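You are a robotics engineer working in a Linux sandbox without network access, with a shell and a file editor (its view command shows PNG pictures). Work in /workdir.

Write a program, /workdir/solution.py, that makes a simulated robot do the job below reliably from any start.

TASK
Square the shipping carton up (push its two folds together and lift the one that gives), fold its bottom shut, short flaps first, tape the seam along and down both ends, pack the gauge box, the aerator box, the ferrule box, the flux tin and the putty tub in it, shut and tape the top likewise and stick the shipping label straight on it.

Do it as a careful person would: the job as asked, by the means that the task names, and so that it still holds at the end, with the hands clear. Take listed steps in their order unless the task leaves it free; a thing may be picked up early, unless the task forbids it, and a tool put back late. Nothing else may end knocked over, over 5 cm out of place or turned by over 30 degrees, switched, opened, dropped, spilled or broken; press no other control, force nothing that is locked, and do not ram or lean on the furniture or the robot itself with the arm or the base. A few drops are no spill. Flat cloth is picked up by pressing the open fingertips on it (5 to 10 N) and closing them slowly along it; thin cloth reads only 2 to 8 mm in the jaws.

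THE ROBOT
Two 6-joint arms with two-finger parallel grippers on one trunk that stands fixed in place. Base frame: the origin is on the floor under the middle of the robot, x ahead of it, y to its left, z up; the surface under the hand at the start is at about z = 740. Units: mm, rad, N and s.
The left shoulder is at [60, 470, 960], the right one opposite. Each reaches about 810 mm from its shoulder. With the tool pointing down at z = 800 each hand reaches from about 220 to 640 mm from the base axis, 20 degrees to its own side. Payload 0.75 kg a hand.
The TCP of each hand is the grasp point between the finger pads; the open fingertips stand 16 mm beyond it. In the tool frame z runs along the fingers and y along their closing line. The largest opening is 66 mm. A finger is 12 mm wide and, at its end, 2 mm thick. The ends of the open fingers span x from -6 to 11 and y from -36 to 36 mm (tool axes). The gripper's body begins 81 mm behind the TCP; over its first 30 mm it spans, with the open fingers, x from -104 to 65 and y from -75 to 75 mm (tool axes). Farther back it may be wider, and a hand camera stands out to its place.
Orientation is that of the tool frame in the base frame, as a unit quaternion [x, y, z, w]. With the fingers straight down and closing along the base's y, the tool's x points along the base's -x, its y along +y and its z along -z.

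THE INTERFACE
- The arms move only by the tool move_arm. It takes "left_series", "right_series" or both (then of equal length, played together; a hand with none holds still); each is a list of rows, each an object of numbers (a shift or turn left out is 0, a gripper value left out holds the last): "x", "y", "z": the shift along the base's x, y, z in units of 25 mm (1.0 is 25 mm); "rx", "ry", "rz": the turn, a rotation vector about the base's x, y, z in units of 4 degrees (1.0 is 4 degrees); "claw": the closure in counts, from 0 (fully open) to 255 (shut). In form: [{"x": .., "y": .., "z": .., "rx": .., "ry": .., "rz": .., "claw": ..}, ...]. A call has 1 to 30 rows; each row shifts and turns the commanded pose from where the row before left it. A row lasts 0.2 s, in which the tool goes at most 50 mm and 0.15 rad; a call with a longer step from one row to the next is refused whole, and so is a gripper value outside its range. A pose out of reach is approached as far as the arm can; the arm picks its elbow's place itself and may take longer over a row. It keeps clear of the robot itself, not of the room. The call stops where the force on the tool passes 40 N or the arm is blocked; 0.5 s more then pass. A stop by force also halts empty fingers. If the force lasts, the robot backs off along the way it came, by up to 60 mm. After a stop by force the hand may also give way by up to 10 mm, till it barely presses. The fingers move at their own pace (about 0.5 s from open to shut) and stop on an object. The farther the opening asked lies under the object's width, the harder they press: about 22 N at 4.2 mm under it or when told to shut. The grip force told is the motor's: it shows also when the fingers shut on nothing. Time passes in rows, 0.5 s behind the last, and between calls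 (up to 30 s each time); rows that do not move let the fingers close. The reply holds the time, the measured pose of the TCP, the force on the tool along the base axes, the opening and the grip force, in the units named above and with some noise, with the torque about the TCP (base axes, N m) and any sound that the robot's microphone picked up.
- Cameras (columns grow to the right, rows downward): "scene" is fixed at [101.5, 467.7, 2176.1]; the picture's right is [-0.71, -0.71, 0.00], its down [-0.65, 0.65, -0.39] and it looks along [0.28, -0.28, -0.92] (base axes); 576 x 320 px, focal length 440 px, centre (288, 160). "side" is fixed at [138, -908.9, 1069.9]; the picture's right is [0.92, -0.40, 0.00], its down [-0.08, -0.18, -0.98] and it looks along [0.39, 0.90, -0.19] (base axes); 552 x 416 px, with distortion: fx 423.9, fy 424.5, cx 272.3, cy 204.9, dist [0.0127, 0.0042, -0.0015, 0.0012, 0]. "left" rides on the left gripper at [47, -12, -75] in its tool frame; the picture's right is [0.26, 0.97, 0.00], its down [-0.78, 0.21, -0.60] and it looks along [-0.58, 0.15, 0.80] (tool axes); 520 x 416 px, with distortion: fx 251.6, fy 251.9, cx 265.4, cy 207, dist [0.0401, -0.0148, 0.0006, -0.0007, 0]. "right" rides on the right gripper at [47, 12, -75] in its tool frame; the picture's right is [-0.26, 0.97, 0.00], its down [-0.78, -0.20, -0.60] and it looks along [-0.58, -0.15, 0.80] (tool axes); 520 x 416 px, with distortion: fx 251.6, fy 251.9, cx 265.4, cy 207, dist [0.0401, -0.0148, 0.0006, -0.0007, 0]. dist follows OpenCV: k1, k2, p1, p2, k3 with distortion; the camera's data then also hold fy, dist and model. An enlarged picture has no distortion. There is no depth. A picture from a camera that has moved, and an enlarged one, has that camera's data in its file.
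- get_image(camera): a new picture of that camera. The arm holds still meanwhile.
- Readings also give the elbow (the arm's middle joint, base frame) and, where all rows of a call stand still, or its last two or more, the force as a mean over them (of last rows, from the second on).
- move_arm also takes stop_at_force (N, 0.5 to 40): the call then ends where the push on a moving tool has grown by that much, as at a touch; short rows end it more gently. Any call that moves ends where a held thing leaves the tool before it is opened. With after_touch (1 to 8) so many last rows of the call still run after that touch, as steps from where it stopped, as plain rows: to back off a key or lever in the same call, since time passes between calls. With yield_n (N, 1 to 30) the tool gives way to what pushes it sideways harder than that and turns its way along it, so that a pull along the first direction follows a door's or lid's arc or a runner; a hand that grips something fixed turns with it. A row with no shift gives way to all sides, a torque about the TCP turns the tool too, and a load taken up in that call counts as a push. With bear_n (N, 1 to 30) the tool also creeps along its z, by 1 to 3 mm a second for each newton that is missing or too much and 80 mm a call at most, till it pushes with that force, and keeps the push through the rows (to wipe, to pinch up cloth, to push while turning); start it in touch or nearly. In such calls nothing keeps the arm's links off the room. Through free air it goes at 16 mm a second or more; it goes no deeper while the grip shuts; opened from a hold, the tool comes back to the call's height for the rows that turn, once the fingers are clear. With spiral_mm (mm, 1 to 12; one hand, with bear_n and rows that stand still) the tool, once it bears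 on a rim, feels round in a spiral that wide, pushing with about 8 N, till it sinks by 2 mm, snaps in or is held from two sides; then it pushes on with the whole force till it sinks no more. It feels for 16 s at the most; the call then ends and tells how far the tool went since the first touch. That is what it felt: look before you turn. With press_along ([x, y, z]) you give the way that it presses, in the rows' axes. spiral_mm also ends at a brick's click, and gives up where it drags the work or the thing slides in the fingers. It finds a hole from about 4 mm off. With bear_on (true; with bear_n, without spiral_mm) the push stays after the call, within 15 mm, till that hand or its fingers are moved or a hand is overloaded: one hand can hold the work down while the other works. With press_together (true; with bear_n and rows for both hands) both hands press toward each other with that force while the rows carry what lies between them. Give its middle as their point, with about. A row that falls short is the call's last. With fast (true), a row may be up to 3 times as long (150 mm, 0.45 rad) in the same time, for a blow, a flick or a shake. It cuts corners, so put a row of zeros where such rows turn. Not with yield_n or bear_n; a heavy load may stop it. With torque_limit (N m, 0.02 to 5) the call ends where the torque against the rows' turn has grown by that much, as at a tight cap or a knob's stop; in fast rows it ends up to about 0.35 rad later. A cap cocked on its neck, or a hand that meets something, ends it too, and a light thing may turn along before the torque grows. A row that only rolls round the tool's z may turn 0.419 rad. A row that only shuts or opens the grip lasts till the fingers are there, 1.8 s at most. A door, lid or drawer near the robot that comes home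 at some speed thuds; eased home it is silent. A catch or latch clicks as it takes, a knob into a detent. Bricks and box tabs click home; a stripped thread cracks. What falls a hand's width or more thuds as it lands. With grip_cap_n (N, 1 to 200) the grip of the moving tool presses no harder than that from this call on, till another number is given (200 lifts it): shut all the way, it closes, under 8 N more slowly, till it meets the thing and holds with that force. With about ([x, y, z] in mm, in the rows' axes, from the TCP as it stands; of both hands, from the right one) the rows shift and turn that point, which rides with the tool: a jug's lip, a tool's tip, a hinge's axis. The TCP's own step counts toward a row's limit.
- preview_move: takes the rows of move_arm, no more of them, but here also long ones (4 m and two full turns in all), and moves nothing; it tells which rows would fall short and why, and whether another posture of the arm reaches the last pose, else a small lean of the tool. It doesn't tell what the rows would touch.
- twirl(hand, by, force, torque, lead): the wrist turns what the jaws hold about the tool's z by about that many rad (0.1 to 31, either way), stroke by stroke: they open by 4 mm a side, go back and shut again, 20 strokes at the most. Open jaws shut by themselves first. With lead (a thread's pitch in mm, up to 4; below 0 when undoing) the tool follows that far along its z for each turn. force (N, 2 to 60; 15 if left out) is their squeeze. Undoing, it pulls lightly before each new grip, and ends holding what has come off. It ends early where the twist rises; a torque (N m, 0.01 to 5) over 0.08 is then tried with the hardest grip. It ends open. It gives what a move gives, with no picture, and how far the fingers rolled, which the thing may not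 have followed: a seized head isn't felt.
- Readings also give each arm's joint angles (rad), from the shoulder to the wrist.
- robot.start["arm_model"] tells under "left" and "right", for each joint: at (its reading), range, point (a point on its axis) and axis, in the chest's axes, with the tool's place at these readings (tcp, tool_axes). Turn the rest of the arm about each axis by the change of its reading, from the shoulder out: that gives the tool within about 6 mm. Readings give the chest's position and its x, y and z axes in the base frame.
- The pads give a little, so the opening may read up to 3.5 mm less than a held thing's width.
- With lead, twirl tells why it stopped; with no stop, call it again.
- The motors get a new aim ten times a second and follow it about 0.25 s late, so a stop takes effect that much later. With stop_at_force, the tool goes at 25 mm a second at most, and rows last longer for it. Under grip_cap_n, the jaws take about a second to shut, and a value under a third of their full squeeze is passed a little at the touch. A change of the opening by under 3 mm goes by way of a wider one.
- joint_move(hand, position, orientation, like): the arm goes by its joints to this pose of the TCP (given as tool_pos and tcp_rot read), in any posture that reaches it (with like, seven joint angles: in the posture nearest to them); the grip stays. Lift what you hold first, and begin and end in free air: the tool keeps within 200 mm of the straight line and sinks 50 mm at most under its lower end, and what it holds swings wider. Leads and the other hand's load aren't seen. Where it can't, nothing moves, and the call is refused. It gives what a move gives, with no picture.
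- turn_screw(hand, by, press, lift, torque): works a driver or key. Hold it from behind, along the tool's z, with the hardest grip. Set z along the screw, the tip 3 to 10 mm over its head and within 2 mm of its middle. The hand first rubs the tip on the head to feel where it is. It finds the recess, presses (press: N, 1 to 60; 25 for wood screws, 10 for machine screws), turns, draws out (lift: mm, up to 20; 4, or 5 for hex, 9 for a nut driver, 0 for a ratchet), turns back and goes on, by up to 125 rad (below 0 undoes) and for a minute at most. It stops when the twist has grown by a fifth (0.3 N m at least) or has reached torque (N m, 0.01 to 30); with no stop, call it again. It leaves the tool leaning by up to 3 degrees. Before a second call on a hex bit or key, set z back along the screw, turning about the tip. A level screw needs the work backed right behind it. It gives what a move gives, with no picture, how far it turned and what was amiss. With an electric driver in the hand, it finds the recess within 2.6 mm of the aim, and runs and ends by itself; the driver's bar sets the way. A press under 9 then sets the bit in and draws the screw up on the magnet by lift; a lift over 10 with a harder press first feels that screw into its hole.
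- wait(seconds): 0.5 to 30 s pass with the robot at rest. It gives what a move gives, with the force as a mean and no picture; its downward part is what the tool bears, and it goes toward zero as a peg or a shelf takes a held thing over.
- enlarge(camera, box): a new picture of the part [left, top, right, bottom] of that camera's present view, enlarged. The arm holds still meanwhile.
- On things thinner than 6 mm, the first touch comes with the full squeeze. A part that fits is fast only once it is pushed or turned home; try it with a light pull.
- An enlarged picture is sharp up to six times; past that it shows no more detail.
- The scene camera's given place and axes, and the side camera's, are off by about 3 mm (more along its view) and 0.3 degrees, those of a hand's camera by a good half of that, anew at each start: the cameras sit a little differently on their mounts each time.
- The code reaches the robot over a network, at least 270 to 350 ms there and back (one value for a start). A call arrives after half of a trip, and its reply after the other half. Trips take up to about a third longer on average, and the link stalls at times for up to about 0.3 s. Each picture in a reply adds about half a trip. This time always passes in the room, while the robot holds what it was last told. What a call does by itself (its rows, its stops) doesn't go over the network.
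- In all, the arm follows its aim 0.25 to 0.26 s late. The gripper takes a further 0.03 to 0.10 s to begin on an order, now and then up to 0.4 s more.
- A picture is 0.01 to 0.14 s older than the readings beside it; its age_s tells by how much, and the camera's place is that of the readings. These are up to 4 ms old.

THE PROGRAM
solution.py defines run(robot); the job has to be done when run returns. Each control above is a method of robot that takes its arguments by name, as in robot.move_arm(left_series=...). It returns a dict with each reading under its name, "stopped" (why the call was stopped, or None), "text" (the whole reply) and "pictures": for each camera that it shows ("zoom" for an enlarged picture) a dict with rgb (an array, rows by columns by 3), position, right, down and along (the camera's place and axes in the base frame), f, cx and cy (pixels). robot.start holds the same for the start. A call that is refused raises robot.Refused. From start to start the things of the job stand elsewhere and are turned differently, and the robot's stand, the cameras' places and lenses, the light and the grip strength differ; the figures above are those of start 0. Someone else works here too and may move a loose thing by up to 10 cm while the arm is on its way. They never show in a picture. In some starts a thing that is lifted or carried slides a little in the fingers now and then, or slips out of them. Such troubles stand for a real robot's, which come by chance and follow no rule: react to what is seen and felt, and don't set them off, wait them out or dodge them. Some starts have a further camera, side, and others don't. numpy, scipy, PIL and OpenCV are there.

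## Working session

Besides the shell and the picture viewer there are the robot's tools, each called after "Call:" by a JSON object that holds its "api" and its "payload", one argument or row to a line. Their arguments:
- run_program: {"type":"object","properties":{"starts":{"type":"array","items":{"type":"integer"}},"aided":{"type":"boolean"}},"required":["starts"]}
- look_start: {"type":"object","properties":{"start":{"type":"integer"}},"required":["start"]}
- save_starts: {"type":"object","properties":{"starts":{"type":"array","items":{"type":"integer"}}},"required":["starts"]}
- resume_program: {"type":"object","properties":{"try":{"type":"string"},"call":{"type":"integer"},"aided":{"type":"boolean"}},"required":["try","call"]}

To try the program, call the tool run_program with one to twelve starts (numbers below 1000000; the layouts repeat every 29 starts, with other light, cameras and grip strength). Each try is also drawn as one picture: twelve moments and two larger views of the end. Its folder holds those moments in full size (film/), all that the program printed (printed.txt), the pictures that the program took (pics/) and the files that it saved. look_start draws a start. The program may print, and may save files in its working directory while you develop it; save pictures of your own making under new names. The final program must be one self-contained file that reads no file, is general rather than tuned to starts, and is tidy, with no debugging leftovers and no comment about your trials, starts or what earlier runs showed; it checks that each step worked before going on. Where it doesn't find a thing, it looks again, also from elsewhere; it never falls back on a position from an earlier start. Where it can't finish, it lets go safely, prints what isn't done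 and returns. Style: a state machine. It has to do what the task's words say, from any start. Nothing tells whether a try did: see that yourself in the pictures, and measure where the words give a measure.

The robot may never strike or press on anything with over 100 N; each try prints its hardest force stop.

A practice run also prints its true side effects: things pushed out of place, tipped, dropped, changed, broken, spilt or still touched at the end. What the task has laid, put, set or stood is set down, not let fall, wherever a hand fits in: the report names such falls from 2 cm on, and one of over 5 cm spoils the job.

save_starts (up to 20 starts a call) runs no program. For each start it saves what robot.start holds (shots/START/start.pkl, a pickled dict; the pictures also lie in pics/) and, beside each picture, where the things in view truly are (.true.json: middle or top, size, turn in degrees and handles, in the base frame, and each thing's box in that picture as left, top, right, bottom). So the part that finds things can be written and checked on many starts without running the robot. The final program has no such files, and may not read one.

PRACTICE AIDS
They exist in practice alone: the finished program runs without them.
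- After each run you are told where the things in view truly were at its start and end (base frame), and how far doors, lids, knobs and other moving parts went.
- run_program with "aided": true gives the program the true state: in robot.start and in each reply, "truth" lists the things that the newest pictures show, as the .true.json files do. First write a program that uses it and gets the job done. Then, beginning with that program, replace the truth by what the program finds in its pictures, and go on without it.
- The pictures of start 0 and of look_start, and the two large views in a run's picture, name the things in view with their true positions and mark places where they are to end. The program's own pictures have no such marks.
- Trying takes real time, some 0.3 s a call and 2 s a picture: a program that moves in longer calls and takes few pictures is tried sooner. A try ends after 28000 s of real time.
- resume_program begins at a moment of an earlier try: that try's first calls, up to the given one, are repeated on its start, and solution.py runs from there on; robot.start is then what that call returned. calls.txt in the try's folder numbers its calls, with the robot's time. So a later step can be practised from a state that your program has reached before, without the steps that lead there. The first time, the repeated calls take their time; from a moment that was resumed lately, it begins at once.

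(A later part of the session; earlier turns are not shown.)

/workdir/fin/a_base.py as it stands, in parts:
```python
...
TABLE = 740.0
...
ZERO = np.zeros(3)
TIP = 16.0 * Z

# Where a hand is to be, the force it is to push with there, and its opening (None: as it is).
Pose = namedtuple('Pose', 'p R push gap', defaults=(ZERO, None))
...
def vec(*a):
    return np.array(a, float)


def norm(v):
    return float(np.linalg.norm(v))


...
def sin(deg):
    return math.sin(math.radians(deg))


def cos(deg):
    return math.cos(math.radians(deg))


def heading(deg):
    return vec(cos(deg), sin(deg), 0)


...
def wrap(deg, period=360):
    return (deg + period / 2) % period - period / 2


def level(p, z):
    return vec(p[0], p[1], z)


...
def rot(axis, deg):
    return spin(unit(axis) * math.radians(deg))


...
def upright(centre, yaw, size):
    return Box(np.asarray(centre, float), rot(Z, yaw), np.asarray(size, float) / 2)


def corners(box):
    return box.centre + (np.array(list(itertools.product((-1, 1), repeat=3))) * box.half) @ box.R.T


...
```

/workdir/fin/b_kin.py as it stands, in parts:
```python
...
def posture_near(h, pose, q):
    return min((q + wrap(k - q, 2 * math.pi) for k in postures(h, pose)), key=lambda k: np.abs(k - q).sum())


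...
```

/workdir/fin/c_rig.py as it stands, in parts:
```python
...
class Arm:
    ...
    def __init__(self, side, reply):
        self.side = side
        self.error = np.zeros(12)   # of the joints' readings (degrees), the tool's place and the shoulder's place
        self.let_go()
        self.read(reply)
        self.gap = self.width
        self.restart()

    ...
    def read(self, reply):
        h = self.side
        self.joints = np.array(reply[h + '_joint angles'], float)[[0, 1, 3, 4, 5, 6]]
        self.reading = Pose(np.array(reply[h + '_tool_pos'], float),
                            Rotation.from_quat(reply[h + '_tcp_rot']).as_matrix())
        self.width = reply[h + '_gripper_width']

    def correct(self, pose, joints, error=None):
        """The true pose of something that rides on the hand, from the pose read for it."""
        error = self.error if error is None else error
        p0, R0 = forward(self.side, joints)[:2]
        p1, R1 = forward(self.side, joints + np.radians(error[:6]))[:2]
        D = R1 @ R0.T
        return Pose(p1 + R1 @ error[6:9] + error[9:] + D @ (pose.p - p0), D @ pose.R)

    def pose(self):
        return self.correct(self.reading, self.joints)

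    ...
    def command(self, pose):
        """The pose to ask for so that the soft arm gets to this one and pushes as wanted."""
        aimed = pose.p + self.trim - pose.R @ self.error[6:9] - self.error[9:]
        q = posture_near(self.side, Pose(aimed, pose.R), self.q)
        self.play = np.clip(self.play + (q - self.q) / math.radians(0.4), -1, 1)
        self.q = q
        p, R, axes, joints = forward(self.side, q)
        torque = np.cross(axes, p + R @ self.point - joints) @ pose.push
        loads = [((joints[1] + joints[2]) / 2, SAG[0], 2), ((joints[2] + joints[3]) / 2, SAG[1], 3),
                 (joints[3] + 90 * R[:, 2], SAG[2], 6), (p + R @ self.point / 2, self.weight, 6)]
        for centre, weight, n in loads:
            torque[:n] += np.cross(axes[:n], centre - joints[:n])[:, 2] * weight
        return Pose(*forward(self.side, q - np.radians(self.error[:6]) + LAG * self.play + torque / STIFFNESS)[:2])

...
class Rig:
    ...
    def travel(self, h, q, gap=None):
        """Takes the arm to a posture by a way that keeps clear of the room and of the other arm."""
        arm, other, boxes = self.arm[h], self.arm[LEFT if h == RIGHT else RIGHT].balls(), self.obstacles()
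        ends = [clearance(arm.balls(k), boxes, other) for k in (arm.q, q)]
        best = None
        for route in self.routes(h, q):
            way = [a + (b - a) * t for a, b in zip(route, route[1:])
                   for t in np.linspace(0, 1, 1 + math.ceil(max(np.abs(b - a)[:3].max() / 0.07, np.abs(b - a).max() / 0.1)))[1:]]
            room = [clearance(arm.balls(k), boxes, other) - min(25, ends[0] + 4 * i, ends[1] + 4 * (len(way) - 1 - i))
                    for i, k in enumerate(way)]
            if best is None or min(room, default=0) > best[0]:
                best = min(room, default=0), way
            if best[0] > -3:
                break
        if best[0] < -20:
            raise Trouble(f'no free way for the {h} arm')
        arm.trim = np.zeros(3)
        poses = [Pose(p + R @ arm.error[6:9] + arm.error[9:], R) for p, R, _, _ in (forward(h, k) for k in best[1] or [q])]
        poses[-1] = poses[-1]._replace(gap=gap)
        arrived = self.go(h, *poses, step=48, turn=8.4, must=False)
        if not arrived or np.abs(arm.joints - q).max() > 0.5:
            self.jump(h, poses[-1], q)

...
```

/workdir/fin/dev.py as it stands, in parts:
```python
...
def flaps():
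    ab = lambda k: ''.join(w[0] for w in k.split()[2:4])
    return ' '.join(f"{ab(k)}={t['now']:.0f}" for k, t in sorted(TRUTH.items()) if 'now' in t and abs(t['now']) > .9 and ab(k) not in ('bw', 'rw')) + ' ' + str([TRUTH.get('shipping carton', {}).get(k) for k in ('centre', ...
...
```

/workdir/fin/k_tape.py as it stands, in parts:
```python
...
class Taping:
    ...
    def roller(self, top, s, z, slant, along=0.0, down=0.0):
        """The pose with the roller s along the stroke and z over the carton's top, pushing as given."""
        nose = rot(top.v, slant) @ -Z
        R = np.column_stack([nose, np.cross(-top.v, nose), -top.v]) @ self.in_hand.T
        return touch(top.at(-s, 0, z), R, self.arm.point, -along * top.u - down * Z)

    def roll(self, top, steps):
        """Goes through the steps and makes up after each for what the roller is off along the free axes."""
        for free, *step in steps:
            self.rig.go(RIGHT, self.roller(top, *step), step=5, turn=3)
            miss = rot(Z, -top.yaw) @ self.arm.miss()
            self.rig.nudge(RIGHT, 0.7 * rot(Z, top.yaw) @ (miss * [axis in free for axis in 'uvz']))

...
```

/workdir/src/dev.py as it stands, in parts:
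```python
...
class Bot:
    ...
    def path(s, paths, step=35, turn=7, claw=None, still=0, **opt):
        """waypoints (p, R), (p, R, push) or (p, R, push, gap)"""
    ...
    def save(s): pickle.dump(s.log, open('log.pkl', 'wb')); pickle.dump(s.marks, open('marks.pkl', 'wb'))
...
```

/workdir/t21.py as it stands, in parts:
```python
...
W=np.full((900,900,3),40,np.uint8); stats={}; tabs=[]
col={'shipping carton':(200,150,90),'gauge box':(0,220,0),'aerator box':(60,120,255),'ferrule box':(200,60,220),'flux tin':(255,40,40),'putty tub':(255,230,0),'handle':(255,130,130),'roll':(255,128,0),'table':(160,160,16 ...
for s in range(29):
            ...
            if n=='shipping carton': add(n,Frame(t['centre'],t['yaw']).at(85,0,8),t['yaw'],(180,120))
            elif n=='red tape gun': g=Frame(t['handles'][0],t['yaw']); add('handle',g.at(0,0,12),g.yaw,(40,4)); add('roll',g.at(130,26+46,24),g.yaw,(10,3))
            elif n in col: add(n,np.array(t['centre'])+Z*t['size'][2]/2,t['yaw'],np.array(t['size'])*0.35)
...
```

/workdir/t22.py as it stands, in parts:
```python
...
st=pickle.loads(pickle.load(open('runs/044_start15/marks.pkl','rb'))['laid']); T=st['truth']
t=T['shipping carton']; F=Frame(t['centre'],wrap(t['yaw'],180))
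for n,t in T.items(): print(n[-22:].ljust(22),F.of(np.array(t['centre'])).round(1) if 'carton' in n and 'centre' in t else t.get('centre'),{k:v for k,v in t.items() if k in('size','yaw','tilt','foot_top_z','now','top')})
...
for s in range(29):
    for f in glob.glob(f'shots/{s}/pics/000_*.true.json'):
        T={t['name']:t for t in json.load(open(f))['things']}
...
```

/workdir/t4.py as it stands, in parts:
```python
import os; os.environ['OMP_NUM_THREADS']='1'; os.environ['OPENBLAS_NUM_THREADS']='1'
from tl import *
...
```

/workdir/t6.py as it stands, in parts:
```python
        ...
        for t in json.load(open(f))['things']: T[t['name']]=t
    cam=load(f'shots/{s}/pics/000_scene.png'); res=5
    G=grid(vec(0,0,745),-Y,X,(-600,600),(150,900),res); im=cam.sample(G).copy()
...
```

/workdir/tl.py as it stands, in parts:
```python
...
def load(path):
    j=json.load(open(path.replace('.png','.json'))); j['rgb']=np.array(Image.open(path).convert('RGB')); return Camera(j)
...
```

View /workdir/m.png

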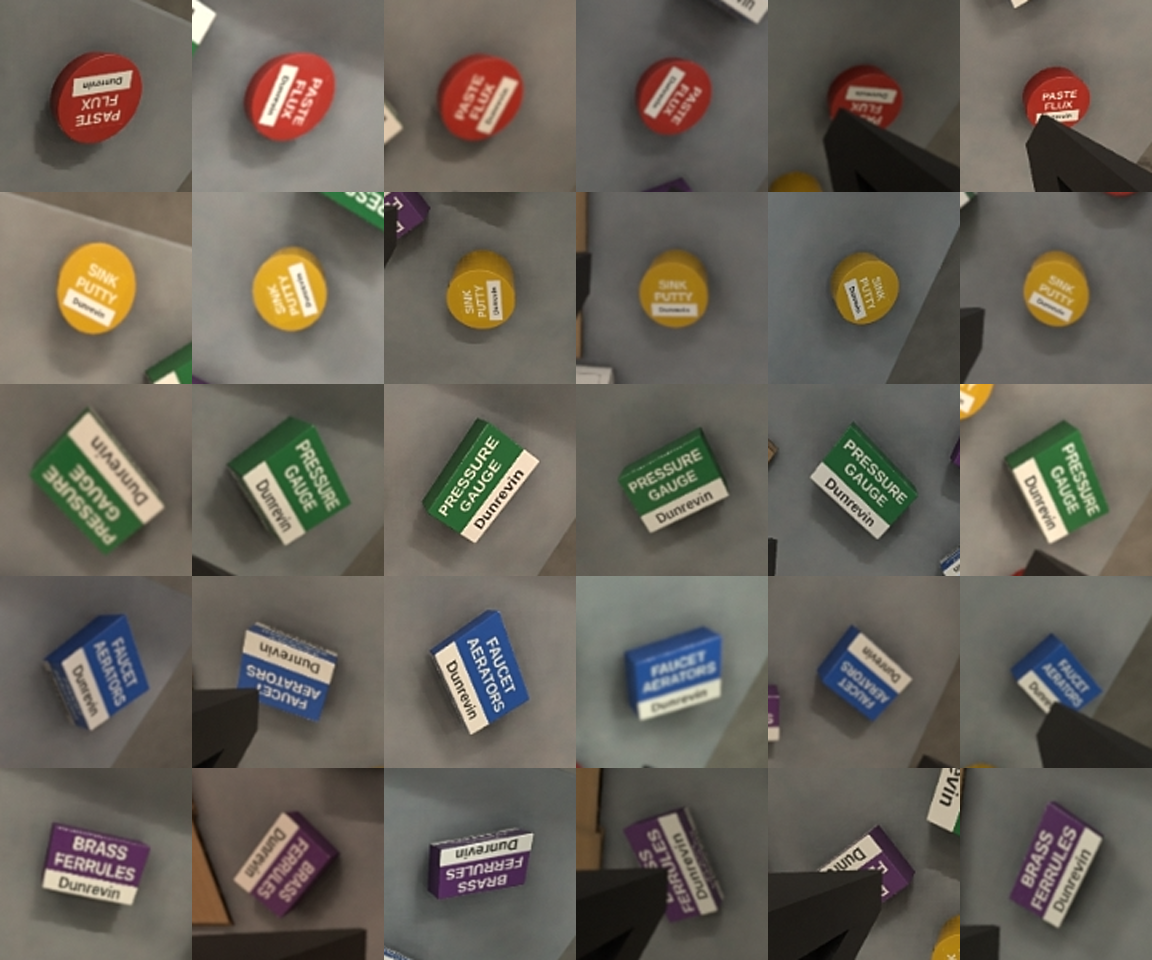

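```bash
cd /workdir && python3 - <<'EOF'
s=open('fin/c_rig.py').read()
s=s.replace("self.error = np.zeros(12)   # of the joints' readings (degrees), the tool's place and the shoulder's place","self.error = np.zeros(9)   # of the joints' readings (degrees) and of the shoulder's place")
s=s.replace("p1 + R1 @ error[6:9] + error[9:] + D","p1 + error[6:] + D")
s=s.replace("        aimed = pose.p + self.trim - pose.R @ self.error[6:9] - self.error[9:]\n        q = posture_near(self.side, Pose(aimed, pose.R), self.q)","        q = posture_near(self.side, Pose(pose.p + self.trim - self.error[6:], pose.R), self.q)")
s=s.replace("Pose(p + R @ arm.error[6:9] + arm.error[9:], R)","Pose(p + arm.error[6:], R)")
open('fin/c_rig.py','w').write(s)
s=open('fin/a_base.py').read()
s=s.replace("TIP = 16.0 * Z\n","TIP = 16.0 * Z\nCUBE = np.array(list(itertools.product((-1.0, 1.0), repeat=3)))\n")
s=s.replace("(np.array(list(itertools.product((-1, 1), repeat=3))) * box.half)","(CUBE * box.half)")
open('fin/a_base.py','w').write(s)
EOF
cat > fin/d_things.py <<'EOF'

# ---------------------------------------------------------------- the things of the job

LONG, SHORT, FLAP, BOARD = 240.0, 170.0, 85.0, 3.5   # the carton's inner length and width, a flap's depth
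LONG_WALL, SHORT_WALL = 101.0, 94.0                  # the walls' heights
END, SIDE = (LONG + BOARD) / 2, (SHORT + BOARD) / 2  # from the carton's middle to the hinges of its flaps
RIM_ON_FLAPS, RIM_ON_BOTTOM = TABLE + FLAP + LONG_WALL, TABLE + BOARD / 2 + LONG_WALL
LABEL, FEEDER = vec(114, 76, 0.4), vec(120, 118, 75)
SIGNBOARD = vec(193, 420, 265)
ROLL, ROLLER = vec(130, 26, 0), vec(235, -33.5, 0)   # from the middle of the gun's handle, which points along x
GUN_LEVEL = TABLE + 29
# Balls that fill the gun, from its roller.
GUN_BALLS = np.array([[0, 0, w, 13] for w in (-16, 0, 16)] + [[-30, 15, w, 18] for w in (-12, 12)]
                     + [[-105 + 28 * cos(a), 59.5 + 28 * sin(a), 0, 28] for a in range(0, 360, 45)]
                     + [[s, 33.5, 0, 16] for s in range(-290, -160, 30)], float)
CIRCLE = np.array([[cos(a), sin(a), z] for a in range(0, 360, 12) for z in (-1, 1)])

Item = namedtuple('Item', 'colour size round')
ITEMS = {'gauge box': Item('green', vec(78, 54, 36), False), 'aerator box': Item('blue', vec(60, 45, 30), False),
         'ferrule box': Item('purple', vec(70, 40, 28), False), 'flux tin': Item('red', vec(54, 54, 24), True),
         'putty tub': Item('yellow', vec(54, 54, 38), True)}


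class Frame:
    """A place with a heading: u runs along it, v to the left of it."""

    def __init__(self, origin, yaw):
        self.origin, self.yaw = np.asarray(origin, float), float(yaw)
        self.u, self.v = heading(yaw), heading(yaw + 90)

    def at(self, i, j, z=0.0):
        return self.origin + i * self.u + j * self.v + z * Z

    def of(self, p):
        return (p - self.origin) @ rot(Z, self.yaw)

    def toward(self, other, t):
        return Frame(self.origin + t * (other.origin - self.origin), self.yaw + t * wrap(other.yaw - self.yaw))

    def apart(self, other, lever=120):
        """By how much a point at the lever's end differs between two frames."""
        return norm(self.origin - other.origin) + lever * abs(math.radians(wrap(self.yaw - other.yaw)))

    def box(self, centre, size):
        return upright(self.at(*centre), self.yaw, size)


# A shape turns numbers (x, y, heading, ...) into convex parts, each given by its corners.

def carton_parts(centre, a, w, t, skew, upper, lower):
    """Long walls along a and facing w, the short ones at the skew to them; t points to the upper flaps."""
    b, n = a * cos(skew) + w * sin(skew), w * cos(skew) - a * sin(skew)
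    walls = [(-LONG / 2 * a, b, n, SHORT, SHORT_WALL), (LONG / 2 * a, b, -n, SHORT, SHORT_WALL),
             (-SHORT / 2 * b, a, -w, LONG, LONG_WALL), (SHORT / 2 * b, a, w, LONG, LONG_WALL)]
    parts = []
    for (middle, along, out, length, height), *bends in zip(walls, upper, lower):
        middle = centre + middle + BOARD / 2 * out
        parts.append(middle + CUBE @ [along * length / 2, out * BOARD / 2, t * height / 2])
        for way, bend in zip((t, -t), bends):
            d, m = way * cos(bend) - out * sin(bend), out * cos(bend) + way * sin(bend)
            parts.append(middle + way * height / 2 + d * FLAP / 2
                         + CUBE @ [along * (length / 2 - BOARD), d * FLAP / 2, m * BOARD / 2])
    return parts


def lying_carton(x):
    """x: the middle of the wall that it lies on, its heading, and how far it is opened."""
    at = Frame(level(x, TABLE + BOARD), x[2])
    return carton_parts(at.at(SHORT / 2 * cos(x[3]), 0, SHORT / 2 * sin(x[3])), at.u, Z, at.v, x[3], [0] * 4, [0] * 4)


def standing_carton(rim):
    """x: its middle, its heading, its skew, and the bends of the upper flaps at -u, +u, -v and +v."""
    lower = [0 if rim == RIM_ON_FLAPS else 90] * 4
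    return lambda x: carton_parts(level(x, rim - LONG_WALL / 2), heading(x[2]), heading(x[2] + 90), Z, x[3], x[4:], lower)


def solid(size, foot=TABLE, corners_of=CUBE):
    return lambda x: [level(x, foot + size[2] / 2) + (corners_of * size / 2) @ rot(Z, x[2]).T]


def gun_parts(handle, R):
    return [handle + (vec(8, 0, 0) + CUBE * (68, 11, 15)) @ R.T, handle + (ROLL + CIRCLE * (53.5, 53.5, 24)) @ R.T]


def lying_gun(x):
    return gun_parts(level(x, GUN_LEVEL), rot(Z, x[2]))


def signboard(x):
    """x: the middle of its foot and the way that it leans."""
    at = Frame(level(x, TABLE), x[2])
    return [np.array([at.at(k * SIGNBOARD[0], j * SIGNBOARD[1], k * SIGNBOARD[2]) for k in (0, 1) for j in (-0.5, 0.5)])]
EOF
cat > fin/e_sight.py <<'EOF'

# ---------------------------------------------------------------- finding shapes in pictures

# Hue and its leeway, and the saturations between which a pixel comes to count, all against the table's grey.
COLOURS = {'brown': (63, 24, 0.12, 0.38), 'orange': (64, 12, 0.56, 0.72), 'red': (32, 14, 0.25, 0.6),
           'yellow': (78, 11, 0.5, 0.8), 'green': (162, 35, 0.12, 0.32), 'blue': (-115, 30, 0.16, 0.4),
           'purple': (-28, 30, 0.12, 0.3)}
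UNSEEN = 0.35   # what a hidden pixel counts for in a search

Edges = namedtuple('Edges', 'a b t normal pixel')   # at t between two corners, the outline crosses this pixel
Fit = namedtuple('Fit', 'x match seen')             # the share of the visible outline that is met, the visible share


def ramp(value, low, high):
    return np.clip((value - low) / (high - low), 0, 1)


def tint(rgb):
    logs = np.log(rgb.astype(np.float32) + 6)
    return np.stack([logs[..., 0] - logs[..., 1], (logs[..., 0] + logs[..., 1]) / 2 - logs[..., 2]], -1)


class Picture:
    """A pinhole picture; the columns of its camera's R are right, down and along."""

    def __init__(self, data):
        self.rgb = np.ascontiguousarray(data['rgb'])
        left, _, right = np.linalg.svd(np.column_stack([data['right'], data['down'], data['along']]))
        self.camera = self.reported = Pose(np.array(data['position'], float), left @ right)
        self.f, self.centre = float(data['f']), vec(data['cx'], data['cy']) - 0.5
        self.size = np.array(self.rgb.shape[1::-1])

    def pixel(self, points, camera=None):
        camera = camera or self.camera
        q = (points - camera.p) @ camera.R
        return q[..., :2] / np.maximum(q[..., 2:], 10) * self.f + self.centre

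    def shows(self, pixels):
        return ((pixels >= 0) & (pixels <= self.size - 1)).all(-1)

    def scale(self, points):
        """Pixels to the millimetre at these points."""
        return self.f / np.maximum((points - self.camera.p) @ self.camera.R[:, 2], 30)

    def sample(self, image, pixels, outside=0.0):
        return cv2.remap(image, pixels.astype(np.float32), None, cv2.INTER_LINEAR, borderValue=outside)

    def table(self, middle, reach):
        """The colours of the table, or of what hides it, round a point."""
        steps = np.linspace(-reach, reach, 40)
        pixels = self.pixel(np.stack(np.meshgrid(middle[0] + steps, middle[1] + steps, [TABLE]), -1)[:, :, 0])
        return self.sample(self.rgb, pixels)[self.shows(pixels)]

    def grey(self, middle, reach):
        """The table's tint: the commonest among the lighter pixels that are not brown."""
        colours = self.table(middle, reach)
        tints = tint(colours[colours.min(1) > 45])
        grey = np.median(tints[tints[:, 1] < np.percentile(tints[:, 1], 40)], 0)
        for _ in range(5):
            off = np.linalg.norm(tints - grey, axis=1)
            grey = tints[off <= max(0.06, off.min())].mean(0)
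        return grey

    def develop(self, grey, middle, reach):
        """Works out hue, saturation and lightness against the table round a point."""
        smooth = cv2.GaussianBlur(self.rgb.astype(np.float32), (0, 0), 0.7)
        a, b = np.moveaxis(tint(smooth) - grey.astype(np.float32), -1, 0)
        self.hue, self.saturation = np.degrees(np.arctan2(b, a)), np.hypot(a, b)
        colours = self.table(middle, reach)
        plain = colours[(np.linalg.norm(tint(colours) - grey, axis=1) < 0.15) & (colours.min(1) > 35)]
        self.light = smooth.mean(2) / float(np.percentile(plain.mean(1), 60) if len(plain) > 40 else 105)
        self.dark = ((self.light < 0.56) & (self.saturation < 0.3) | (self.light < 0.17)).astype(np.float32)
        return self

    def share(self, *colours):
        """For each pixel, how far it is of one of the colours."""
        shares = []
        for colour in colours:
            if colour == 'white':
                shares.append(ramp(self.light, 1.2, 1.45) * ramp(self.saturation, 0.3, 0.2))
            else:
                hue, leeway, low, high = COLOURS[colour]
                shares.append(ramp(self.saturation, low, high) * ramp(self.light, 0.1, 0.2)
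                              * ramp(np.abs(wrap(self.hue - hue)), 1.3 * leeway, 0.7 * leeway))
        return np.minimum(sum(shares), 1).astype(np.float32)

    def cover(self, parts):
        return fill([self.pixel(part) for part in parts], self.size)


def fill(polygons, size):
    image = np.zeros(size[::-1], np.float32)
    for points in polygons:
        cv2.fillConvexPoly(image, cv2.convexHull(np.clip(points * 16, -1e6, 1e6).round().astype(np.int32)), 1, shift=4)
    return image


def search(picture, share, shape, x, reach, turns, cell):
    """The place and heading near x where the shape covers most of the colour and has least of it round about."""
    eye = picture.camera.p
    height = np.vstack(shape(x))[:, 2].mean()
    shadows = [[(eye[:2] - x[:2] + (part - eye)[:, :2] * (height - eye[2]) / (part[:, 2:] - eye[2])) / cell
                for part in shape(x + turn * np.eye(len(x))[2])] for turn in turns]
    n, m = int(np.abs(np.vstack(sum(shadows, []))).max()) + 7, (np.ones(2) * reach / cell).astype(int)
    spans = [x[i] + cell * np.arange(-n - m[i], n + m[i] + 1) for i in (0, 1)]
    pixels = picture.pixel(np.stack(np.meshgrid(*spans, [height]), -1)[:, :, 0])
    plan, sure = picture.sample(np.maximum(share, UNSEEN * picture.dark), pixels, UNSEEN), picture.sample(share, pixels)
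    best = None
    for turn, shadow in zip(turns, shadows):
        inside = fill([part + n for part in shadow], (2 * n + 1, 2 * n + 1))
        around = cv2.dilate(inside, np.ones((11, 11))) - inside
        marks = cv2.matchTemplate(plan, inside / inside.sum() - around / around.sum(), cv2.TM_CCORR)
        covered = cv2.matchTemplate(sure, inside / inside.sum(), cv2.TM_CCORR)
        marks = np.minimum(marks, 2 * covered)
        j, i = np.unravel_index(marks.argmax(), marks.shape)
        if best is None or marks[j, i] > best[0]:
            best = marks[j, i], x + np.r_[cell * (i - m[0]), cell * (j - m[1]), turn, np.zeros(len(x) - 3)]
    return best


def outline(picture, share, parts, reach):
    """Where the colour ends within reach of the parts' outline; how many points of it are in sight, and of how many."""
    points = np.vstack(parts)
    pixels, scale = picture.pixel(points), float(np.median(picture.scale(points)))
    found, first = [], 0
    for part in parts:
        hull = first + cv2.convexHull(pixels[first:first + len(part)].astype(np.float32), returnPoints=False)[:, 0]
        for a, b in zip(hull, np.roll(hull, -1)):
            n = math.ceil(norm(points[a] - points[b]) / 4 - 0.3)
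            found += [(a, b, (i + 0.5) / n) for i in range(n)]
        first += len(part)
    a, b, t = np.array(found).T
    a, b, t = a.astype(int), b.astype(int), t[:, None]
    middle, along = picture.pixel(points[a] * (1 - t) + points[b] * t), pixels[b] - pixels[a]
    normal = along[:, ::-1] * (1, -1) / (np.linalg.norm(along, axis=1, keepdims=True) + 1e-9)
    width, span = max(2, round(2 * scale)), max(2, round(reach * scale))
    free = picture.sample(picture.cover(parts), middle[:, None] + normal[:, None] * vec(2, 2 + width)[:, None]).max(1) < 0.2
    if not free.any():
        return Edges(a[free], b[free], t[free], normal[free], middle[free]), 0, 1
    a, b, t, middle, normal = a[free], b[free], t[free], middle[free], normal[free]
    lines = middle[:, None] + normal[:, None] * (np.arange(-span - width, span + width) + 0.5)[:, None]
    sums, dark = (np.pad(np.cumsum(values, 1), ((0, 0), (1, 0))) / width for values in
                  (picture.sample(share, lines), np.maximum(picture.sample(picture.dark, lines), ~picture.shows(lines))))
    inner, outer = sums[:, width:-width] - sums[:, :-2 * width], sums[:, 2 * width:] - sums[:, width:-width]
    hidden = dark[:, 2 * width:] - dark[:, width:-width] > 0.4
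    steps = np.where(hidden, 0, inner - outer)
    rows, k = np.arange(len(a)), (steps - 0.25 * np.abs(np.linspace(-1, 1, 2 * span + 1))).argmax(1)
    good = steps[rows, k] > 0.5
    offset = k - span + (inner + outer - 1)[rows, k] * width * 0.5
    edges = Edges(*(value[good] for value in (a, b, t, normal, middle + normal * offset[:, None])))
    return edges, int((good | ~hidden[:, span]).sum()), len(a)


def misfit(picture, edges, parts, camera=None):
    """By how many millimetres the parts' outline is off the edges."""
    points = np.vstack(parts)
    points = points[edges.a] * (1 - edges.t) + points[edges.b] * edges.t
    return ((picture.pixel(points, camera) - edges.pixel) * edges.normal).sum(1) / picture.scale(points)


def solve(errors, x, expected, spread, tolerance, rounds=3):
    """Robust least squares, with each number believed to lie within its spread of the expected value."""
    for _ in range(rounds):
        error = errors(x)
        slopes = np.column_stack([errors(x + step) - error for step in np.diag(spread / 100)]) * 100
        weighted = slopes.T * (0.3 / (1 + (error / tolerance) ** 2))
        x = x - spread * np.linalg.solve(weighted @ slopes + np.eye(len(x)), weighted @ error + (x - expected) / spread)
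    return x


def fit(picture, share, shape, x, spread, reaches=(10, 6, 4, 3), expected=None):
    """Draws a shape onto the edges of its colour."""
    expected, spread = x if expected is None else expected, np.array(spread, float)
    for reach in reaches:
        edges, visible, whole = outline(picture, share, shape(x), reach)
        if len(edges.a) < 6:
            return Fit(x, 0.0, 0.0)
        x = solve(lambda k: misfit(picture, edges, shape(k)), x, expected, spread, reach / 3)
    leeway = 1.5 + 0.5 / float(picture.scale(shape(x)[0][0]))
    return Fit(x, float((np.abs(misfit(picture, edges, shape(x))) < leeway).sum()) / visible, visible / whole)
EOF
cat > vl.py <<'EOF'
import os; os.environ['OMP_NUM_THREADS']='1'; os.environ['OPENBLAS_NUM_THREADS']='1'
import glob as _g
exec(''.join(open(f).read() for f in sorted(_g.glob('/workdir/fin/[a-y]_*.py'))))
import json,glob,pickle,time,sys
from PIL import Image
np.set_printoptions(suppress=True, precision=1, linewidth=220)
def data(path):
    j=json.load(open(path.replace('.png','.json'))); j['rgb']=np.array(Image.open(path).convert('RGB'))
    if 'dist' in j and any(j['dist']): j['rgb']=cv2.undistort(j['rgb'],np.array([[j['f'],0,j['cx']-.5],[0,j['f'],j['cy']-.5],[0,0,1]]),np.array(j['dist']))
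    return j
def truth(s):
    T={}
    for f in glob.glob(f'shots/{s}/pics/000_*.true.json'): T.update({t['name']:t for t in json.load(open(f))['things']})
    return T
def draw(im,pic,parts,k=1,col=(0,255,255)):
    m=fill([(pic.pixel(p)+.5)*k-.5 for p in parts],pic.size*k).astype(np.uint8); im[(m-cv2.erode(m,np.ones((3,3))))>0]=col
def tile(ims,cols,out='m.png'):
    h=max(i.shape[0] for i in ims); w=max(i.shape[1] for i in ims); rows=(len(ims)+cols-1)//cols
    W=np.zeros((rows*h,cols*w,3),np.uint8)
    for k,i in enumerate(ims):
        if i.ndim==2: i=np.dstack([(i*255).astype(np.uint8)]*3)
        W[(k//cols)*h:(k//cols)*h+i.shape[0],(k%cols)*w:(k%cols)*w+i.shape[1]]=i
    Image.fromarray(W).save(out)
EOF
cat > t24.py <<'EOF'
from vl import *
ims=[]
for s in range(29):
    T=truth(s); P=Picture(data(f'shots/{s}/pics/000_scene.png')); mid=vec(480,0,740); P.develop(P.grey(mid,300),mid,300); out=[]; im=cv2.resize(P.rgb,None,fx=2,fy=2); t0=time.time()
    def rep(n,mark,f,tr,per,shape):
        draw(im,P,shape(f.x),2); e='' if tr is None else f'{norm(f.x[:2]-tr[:2]):.0f},{wrap(f.x[2]-tr[2],per):.0f}'; out.append(f'{n} {mark:.2f} {f.match:.2f}/{f.seen:.1f} [{e}]')
    sh=P.share('brown'); m,x=search(P,sh,lying_carton,vec(450,0,-90,2),(200,300),range(-45,46,5),5); t=T['shipping carton']
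    rep('C',m,fit(P,sh,lying_carton,x,(20,20,5,.1)),vec(*t['centre'][:2],t['yaw']),360,lying_carton)
    sh=P.share('orange','red'); m,x=search(P,sh,lying_gun,vec(400,-450,10),(250,250),range(-180,180,10),4); t=T.get('red tape gun')
    rep('G',m,fit(P,sh,lying_gun,x,(20,20,8)),t and vec(*t['handles'][0][:2],t['yaw']),360,lying_gun)
    L=solid(LABEL,TABLE+75); sh=cv2.morphologyEx(P.share('white'),cv2.MORPH_CLOSE,np.ones((3,3))); m,x=search(P,sh,L,vec(650,-400,0),(200,220),range(-48,49,8),3); t=T['shipping label']; d=P.dark; P.dark=d*0
    rep('L',m,fit(P,sh,L,x,(20,20,8)),vec(*t['centre'][:2],t['yaw']+90),180,L); P.dark=d
    sh=P.share('white','brown'); m,x=search(P,sh,signboard,vec(700,0,0),(150,250),range(-32,33,8),6); f=fit(P,sh,signboard,x,(30,30,8),(16,10,6)); rep('S',m,f,None,1,signboard); out.append(str(f.x.round()))
    for n,it in ITEMS.items():
        S=solid(it.size,TABLE,CIRCLE if it.round else CUBE); m,x=search(P,P.share(it.colour),S,vec(500,150,0),(270,450),[0] if it.round else range(0,180,30),4)
        sh=P.share(it.colour,'white'); _,x=search(P,sh,S,x,24,[0] if it.round else range(0,180,10),2); t=T.get(n)
        f=fit(P,sh,S,x,(10,10,.01 if it.round else 8),(6,4,3)); draw(im,P,S(f.x),2); out.append(f'{n[:2]} {m:.2f} {f.match:.1f} '+('-' if not t else f"[{norm(f.x[:2]-t['centre'][:2]):.0f}{'' if it.round else ','+format(wrap(f.x[2]-t['yaw'],180),'.0f')}]"))
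    print(s,' '.join(out)); ims.append(im)
print(time.time()-t0); tile([cv2.resize(ims[i],None,fx=.62,fy=.62,interpolation=cv2.INTER_AREA) for i in (1,10,14,17,19,24)],2)
EOF
python3 t24.py
```

```text
0 C 0.78 0.65/0.8 [5,-1] G 0.78 0.67/1.0 [] L 0.64 1.00/1.0 [7,-0] S 0.68 0.52/1.0 [] [733.  79.  -1.] ga 0.21 0.7 [11,-3] ae 0.56 0.9 [6,-0] fe 0.24 0.4 [10,-8] fl 0.66 0.9 [8] pu 0.52 0.5 [11]
1 C 0.82 0.80/0.8 [4,-1] G 0.48 0.40/0.8 [] L 0.77 1.00/1.0 [2,0] S 0.68 0.51/0.9 [] [725. -91.   2.] ga 0.56 0.8 [5,-2] ae 0.50 1.0 [3,3] fe 0.43 0.8 [3,-0] fl 0.72 0.9 [4] pu 0.58 0.7 [4]
2 C 0.76 0.85/0.9 [6,0] G 0.70 0.56/0.8 [] L 0.73 1.00/1.0 [6,-0] S 0.58 0.51/1.0 [] [ 670. -129.    5.] ga 0.39 0.9 [6,-1] ae 0.23 0.5 [9,-12] fe 0.29 0.6 [6,-0] fl 0.34 0.8 [6] pu 0.08 0.6 [8]
3 C 0.80 0.75/0.9 [7,0] G 0.81 0.83/1.0 [] L 0.69 1.00/1.0 [9,-1] S 0.47 0.39/0.6 [] [694.  64.   2.] ga 0.48 1.0 [7,0] ae 0.69 1.0 [6,-0] fe 0.54 0.9 [7,-0] fl 0.71 1.0 [6] pu 0.58 0.8 [7]
4 C 0.73 0.79/0.9 [3,-0] G 0.81 0.67/0.9 [] L 0.65 1.00/1.0 [5,-0] S 0.60 0.43/1.0 [] [679.  20. -10.] ga 0.19 0.3 [16,89] ae 0.62 1.0 [5,2] fe 0.30 0.4 [4,-2] fl 0.20 0.7 [3] pu 0.62 0.9 [3]
5 C 0.75 0.80/0.9 [4,-0] G 0.81 0.72/1.0 [] L 0.77 1.00/1.0 [4,-0] S 0.52 0.38/0.7 [] [704. -11.  -6.] ga 0.52 0.9 [3,0] ae 0.37 0.9 [5,2] fe 0.29 0.8 [4,-0] fl 0.00 0.0 [703] pu 0.53 0.6 [1]
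6 C 0.75 0.82/1.0 [9,0] G 0.78 0.74/1.0 [] L 0.77 1.00/1.0 [9,-0] S 0.53 0.46/0.8 [] [686.  43.  -1.] ga 0.56 0.9 [8,1] ae 0.55 0.9 [7,2] fe 0.28 0.4 [13,-7] fl 0.28 1.0 [10] pu 0.48 0.7 [11]
7 C 0.80 0.91/0.9 [1,-0] G 0.69 0.62/1.0 [] L 0.76 1.00/1.0 [3,-0] S 0.65 0.54/1.0 [] [724.  -8.  -0.] ga 0.32 0.0 [735,63] ae 0.44 0.5 [5,-5] fe 0.15 0.5 [1,0] fl 0.64 0.9 [2] pu 0.38 0.7 [3]
8 C 0.77 0.89/0.8 [9,-1] G 0.80 0.82/0.9 [] L 0.74 1.00/1.0 [10,0] S 0.54 0.78/0.6 [] [720.   0.   3.] ga 0.18 0.7 [8,1] ae 0.66 0.9 [10,1] fe 0.36 0.9 [9,0] fl 0.72 0.9 [8] pu 0.58 0.7 [8]
9 C 0.73 0.53/0.9 [4,-0] G 0.85 0.82/1.0 [] L 0.90 0.98/1.0 [7,0] S 0.62 0.57/0.8 [] [667. -80.  -5.] ga 0.32 0.9 [3,-1] ae 0.23 0.9 [6,-4] fe 0.34 0.6 [4,0] fl 0.72 1.0 [3] pu 0.58 0.9 [2]
10 C 0.92 0.79/1.0 [0,0] G 0.70 0.59/1.0 [2,2] L 0.77 0.99/1.0 [1,0] S 0.60 0.45/1.0 [] [672. -59.   0.] ga 0.31 0.5 [11,3] ae 0.60 0.8 [0,1] fe 0.00 0.0 [519,85] fl 0.62 0.7 [2] pu 0.34 0.5 [3]
11 C 0.74 0.82/0.9 [5,-0] G 0.81 0.78/1.0 [] L 0.68 1.00/1.0 [7,-0] S 0.65 0.45/1.0 [] [647. -38.  -2.] ga 0.53 0.8 [5,-1] ae 0.09 1.0 [16,-87] fe 0.31 0.8 [2,-1] fl 0.73 0.9 [5] pu 0.58 0.8 [5]
12 C 0.75 0.79/0.8 [7,0] G 0.80 0.68/0.9 [] L 0.70 1.00/1.0 [8,-0] S 0.64 0.53/1.0 [] [658. -13.  -7.] ga 0.23 0.5 [8,7] ae 0.61 1.0 [8,1] fe 0.40 0.8 [8,-0] fl 0.67 0.9 [8] pu 0.48 0.8 [8]
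13 C 0.88 0.78/0.9 [3,0] G 0.56 0.51/1.0 [] L 0.67 0.98/1.0 [3,0] S 0.36 0.70/0.5 [] [652.  47. -10.] ga 0.40 0.6 [4,-2] ae 0.56 0.7 [3,2] fe 0.41 0.5 [4,1] fl 0.67 1.0 [5] pu 0.52 0.7 [5]
14 C 0.90 0.90/1.0 [4,0] G 0.27 0.33/0.6 [250,140] L 0.88 1.00/1.0 [4,0] S 0.65 0.47/1.0 [] [672. -50.  -0.] ga 0.61 0.9 [3,2] ae 0.44 0.6 [2,-1] fe 0.27 0.4 [2,5] fl 0.67 0.8 [3] pu 0.58 0.6 [1]
15 C 0.76 0.84/1.0 [1,-0] G 0.83 0.77/0.9 [] L 0.64 1.00/1.0 [2,-0] S 0.51 0.76/0.6 [] [699.  37.  -7.] ga 0.34 0.9 [3,1] ae 0.56 0.7 [3,-0] fe 0.49 0.9 [2,0] fl 0.30 1.0 [2] pu 0.35 0.8 [3]
16 C 0.84 0.76/0.9 [8,0] G 0.58 0.47/1.0 [] L 0.86 0.97/1.0 [7,0] S 0.54 0.27/0.8 [] [704.  23.   7.] ga 0.55 0.9 [6,1] ae 0.65 0.7 [6,-3] fe 0.26 0.3 [7,-1] fl 0.65 0.8 [7] pu 0.42 0.5 [8]
17 C 0.84 0.88/0.7 [1,-1] G 0.72 0.67/0.9 [] L 0.68 1.00/1.0 [2,-0] S 0.55 0.54/1.0 [] [656.  88. -13.] ga 0.29 0.8 [21,88] ae 0.31 0.9 [2,-0] fe 0.17 0.4 [5,-9] fl 0.64 0.9 [4] pu 0.45 0.5 [2]
18 C 0.77 0.95/0.8 [3,-0] G 0.71 0.82/0.7 [] L 0.61 1.00/1.0 [5,-0] S 0.58 0.32/0.9 [] [716. -59.  -0.] ga 0.48 0.6 [3,-1] ae 0.23 0.6 [19,-34] fe 0.41 0.8 [4,-0] fl 0.75 1.0 [3] pu 0.69 0.9 [3]
19 C 0.77 0.76/0.8 [7,0] G 0.84 0.79/1.0 [] L 0.70 1.00/1.0 [8,0] S 0.46 0.73/0.6 [] [764. -63.  -4.] ga 0.26 0.5 [1,-0] ae 0.64 0.9 [4,-0] fe 0.27 0.7 [4,-0] fl 0.17 1.0 [2] pu 0.51 0.6 [5]
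20 C 0.71 0.97/0.9 [3,0] G 0.75 0.82/0.8 [] L 0.65 1.00/1.0 [3,1] S 0.55 0.63/0.7 [] [662.  14.   4.] ga 0.50 1.0 [2,1] ae 0.42 0.7 [13,90] fe 0.46 0.8 [1,1] fl 0.66 1.0 [2] pu 0.57 0.8 [1]
21 C 0.75 0.90/0.9 [5,-0] G 0.72 0.55/1.0 [] L 0.72 1.00/1.0 [5,0] S 0.62 0.54/1.0 [] [630. -32.  -3.] ga 0.53 0.9 [5,-0] ae 0.53 0.9 [4,1] fe 0.44 0.7 [4,1] fl 0.49 0.9 [3] pu 0.00 0.0 [317]
22 C 0.68 0.90/0.7 [3,-1] G 0.60 0.52/0.8 [] L 0.79 1.00/1.0 [4,-0] S 0.63 0.48/1.0 [] [681.  49.   2.] ga 0.19 0.1 [585,-61] ae 0.44 0.6 [6,0] fe 0.17 0.4 [39,-52] fl 0.65 0.9 [2] pu 0.56 0.6 [0]
23 C 0.75 0.81/0.8 [4,0] G 0.79 0.69/1.0 [] L 0.88 1.00/1.0 [3,-0] S 0.44 0.76/0.6 [] [710.  48.  -6.] ga 0.38 0.8 [6,-3] ae 0.43 0.3 [6,-7] fe 0.31 0.5 [4,2] fl 0.16 0.8 [2] pu 0.46 0.6 [6]
24 C 0.84 0.78/0.9 [8,-0] G 0.81 0.69/1.0 [] L 0.70 1.00/1.0 [11,-0] S 0.62 0.52/0.9 [] [ 719. -165.   -0.] ga 0.45 0.9 [5,0] ae 0.46 0.6 [8,0] fe 0.19 0.5 [8,-1] fl 0.63 0.8 [7] pu 0.50 0.6 [8]
25 C 0.89 0.88/1.0 [9,-0] G 0.72 0.59/1.0 [] L 0.82 1.00/1.0 [9,0] S 0.54 0.53/1.0 [] [629. -57.   0.] ga 0.22 0.1 [33,-80] ae 0.49 0.8 [6,-2] fe 0.20 0.8 [8,-2] fl 0.63 0.8 [10] pu 0.38 0.5 [8]
26 C 0.76 0.88/0.7 [5,-0] G 0.66 0.56/0.8 [] L 0.73 1.00/1.0 [6,-1] S 0.48 0.42/0.9 [] [571. -23.  12.] ga 0.55 0.9 [7,-0] ae 0.57 1.0 [6,-1] fe 0.15 0.8 [5,2] fl 0.61 1.0 [6] pu 0.23 0.5 [6]
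27 C 0.74 0.88/0.9 [1,-0] G 0.82 0.83/1.0 [] L 0.64 1.00/1.0 [4,-0] S 0.55 0.70/0.6 [] [763.  39.   0.] ga 0.51 0.7 [2,0] ae 0.66 1.0 [2,-0] fe 0.48 0.9 [2,-2] fl 0.72 1.0 [1] pu 0.52 0.7 [2]
28 C 0.82 0.94/0.8 [2,-0] G 0.79 0.71/1.0 [] L 0.69 1.00/1.0 [6,-0] S 0.43 0.81/0.6 [] [680.  40.   4.] ga 0.51 0.8 [2,3] ae 0.67 0.9 [3,0] fe 0.27 0.6 [3,4] fl 0.72 1.0 [2] pu 0.59 0.8 [1]
0.5630831718444824
```

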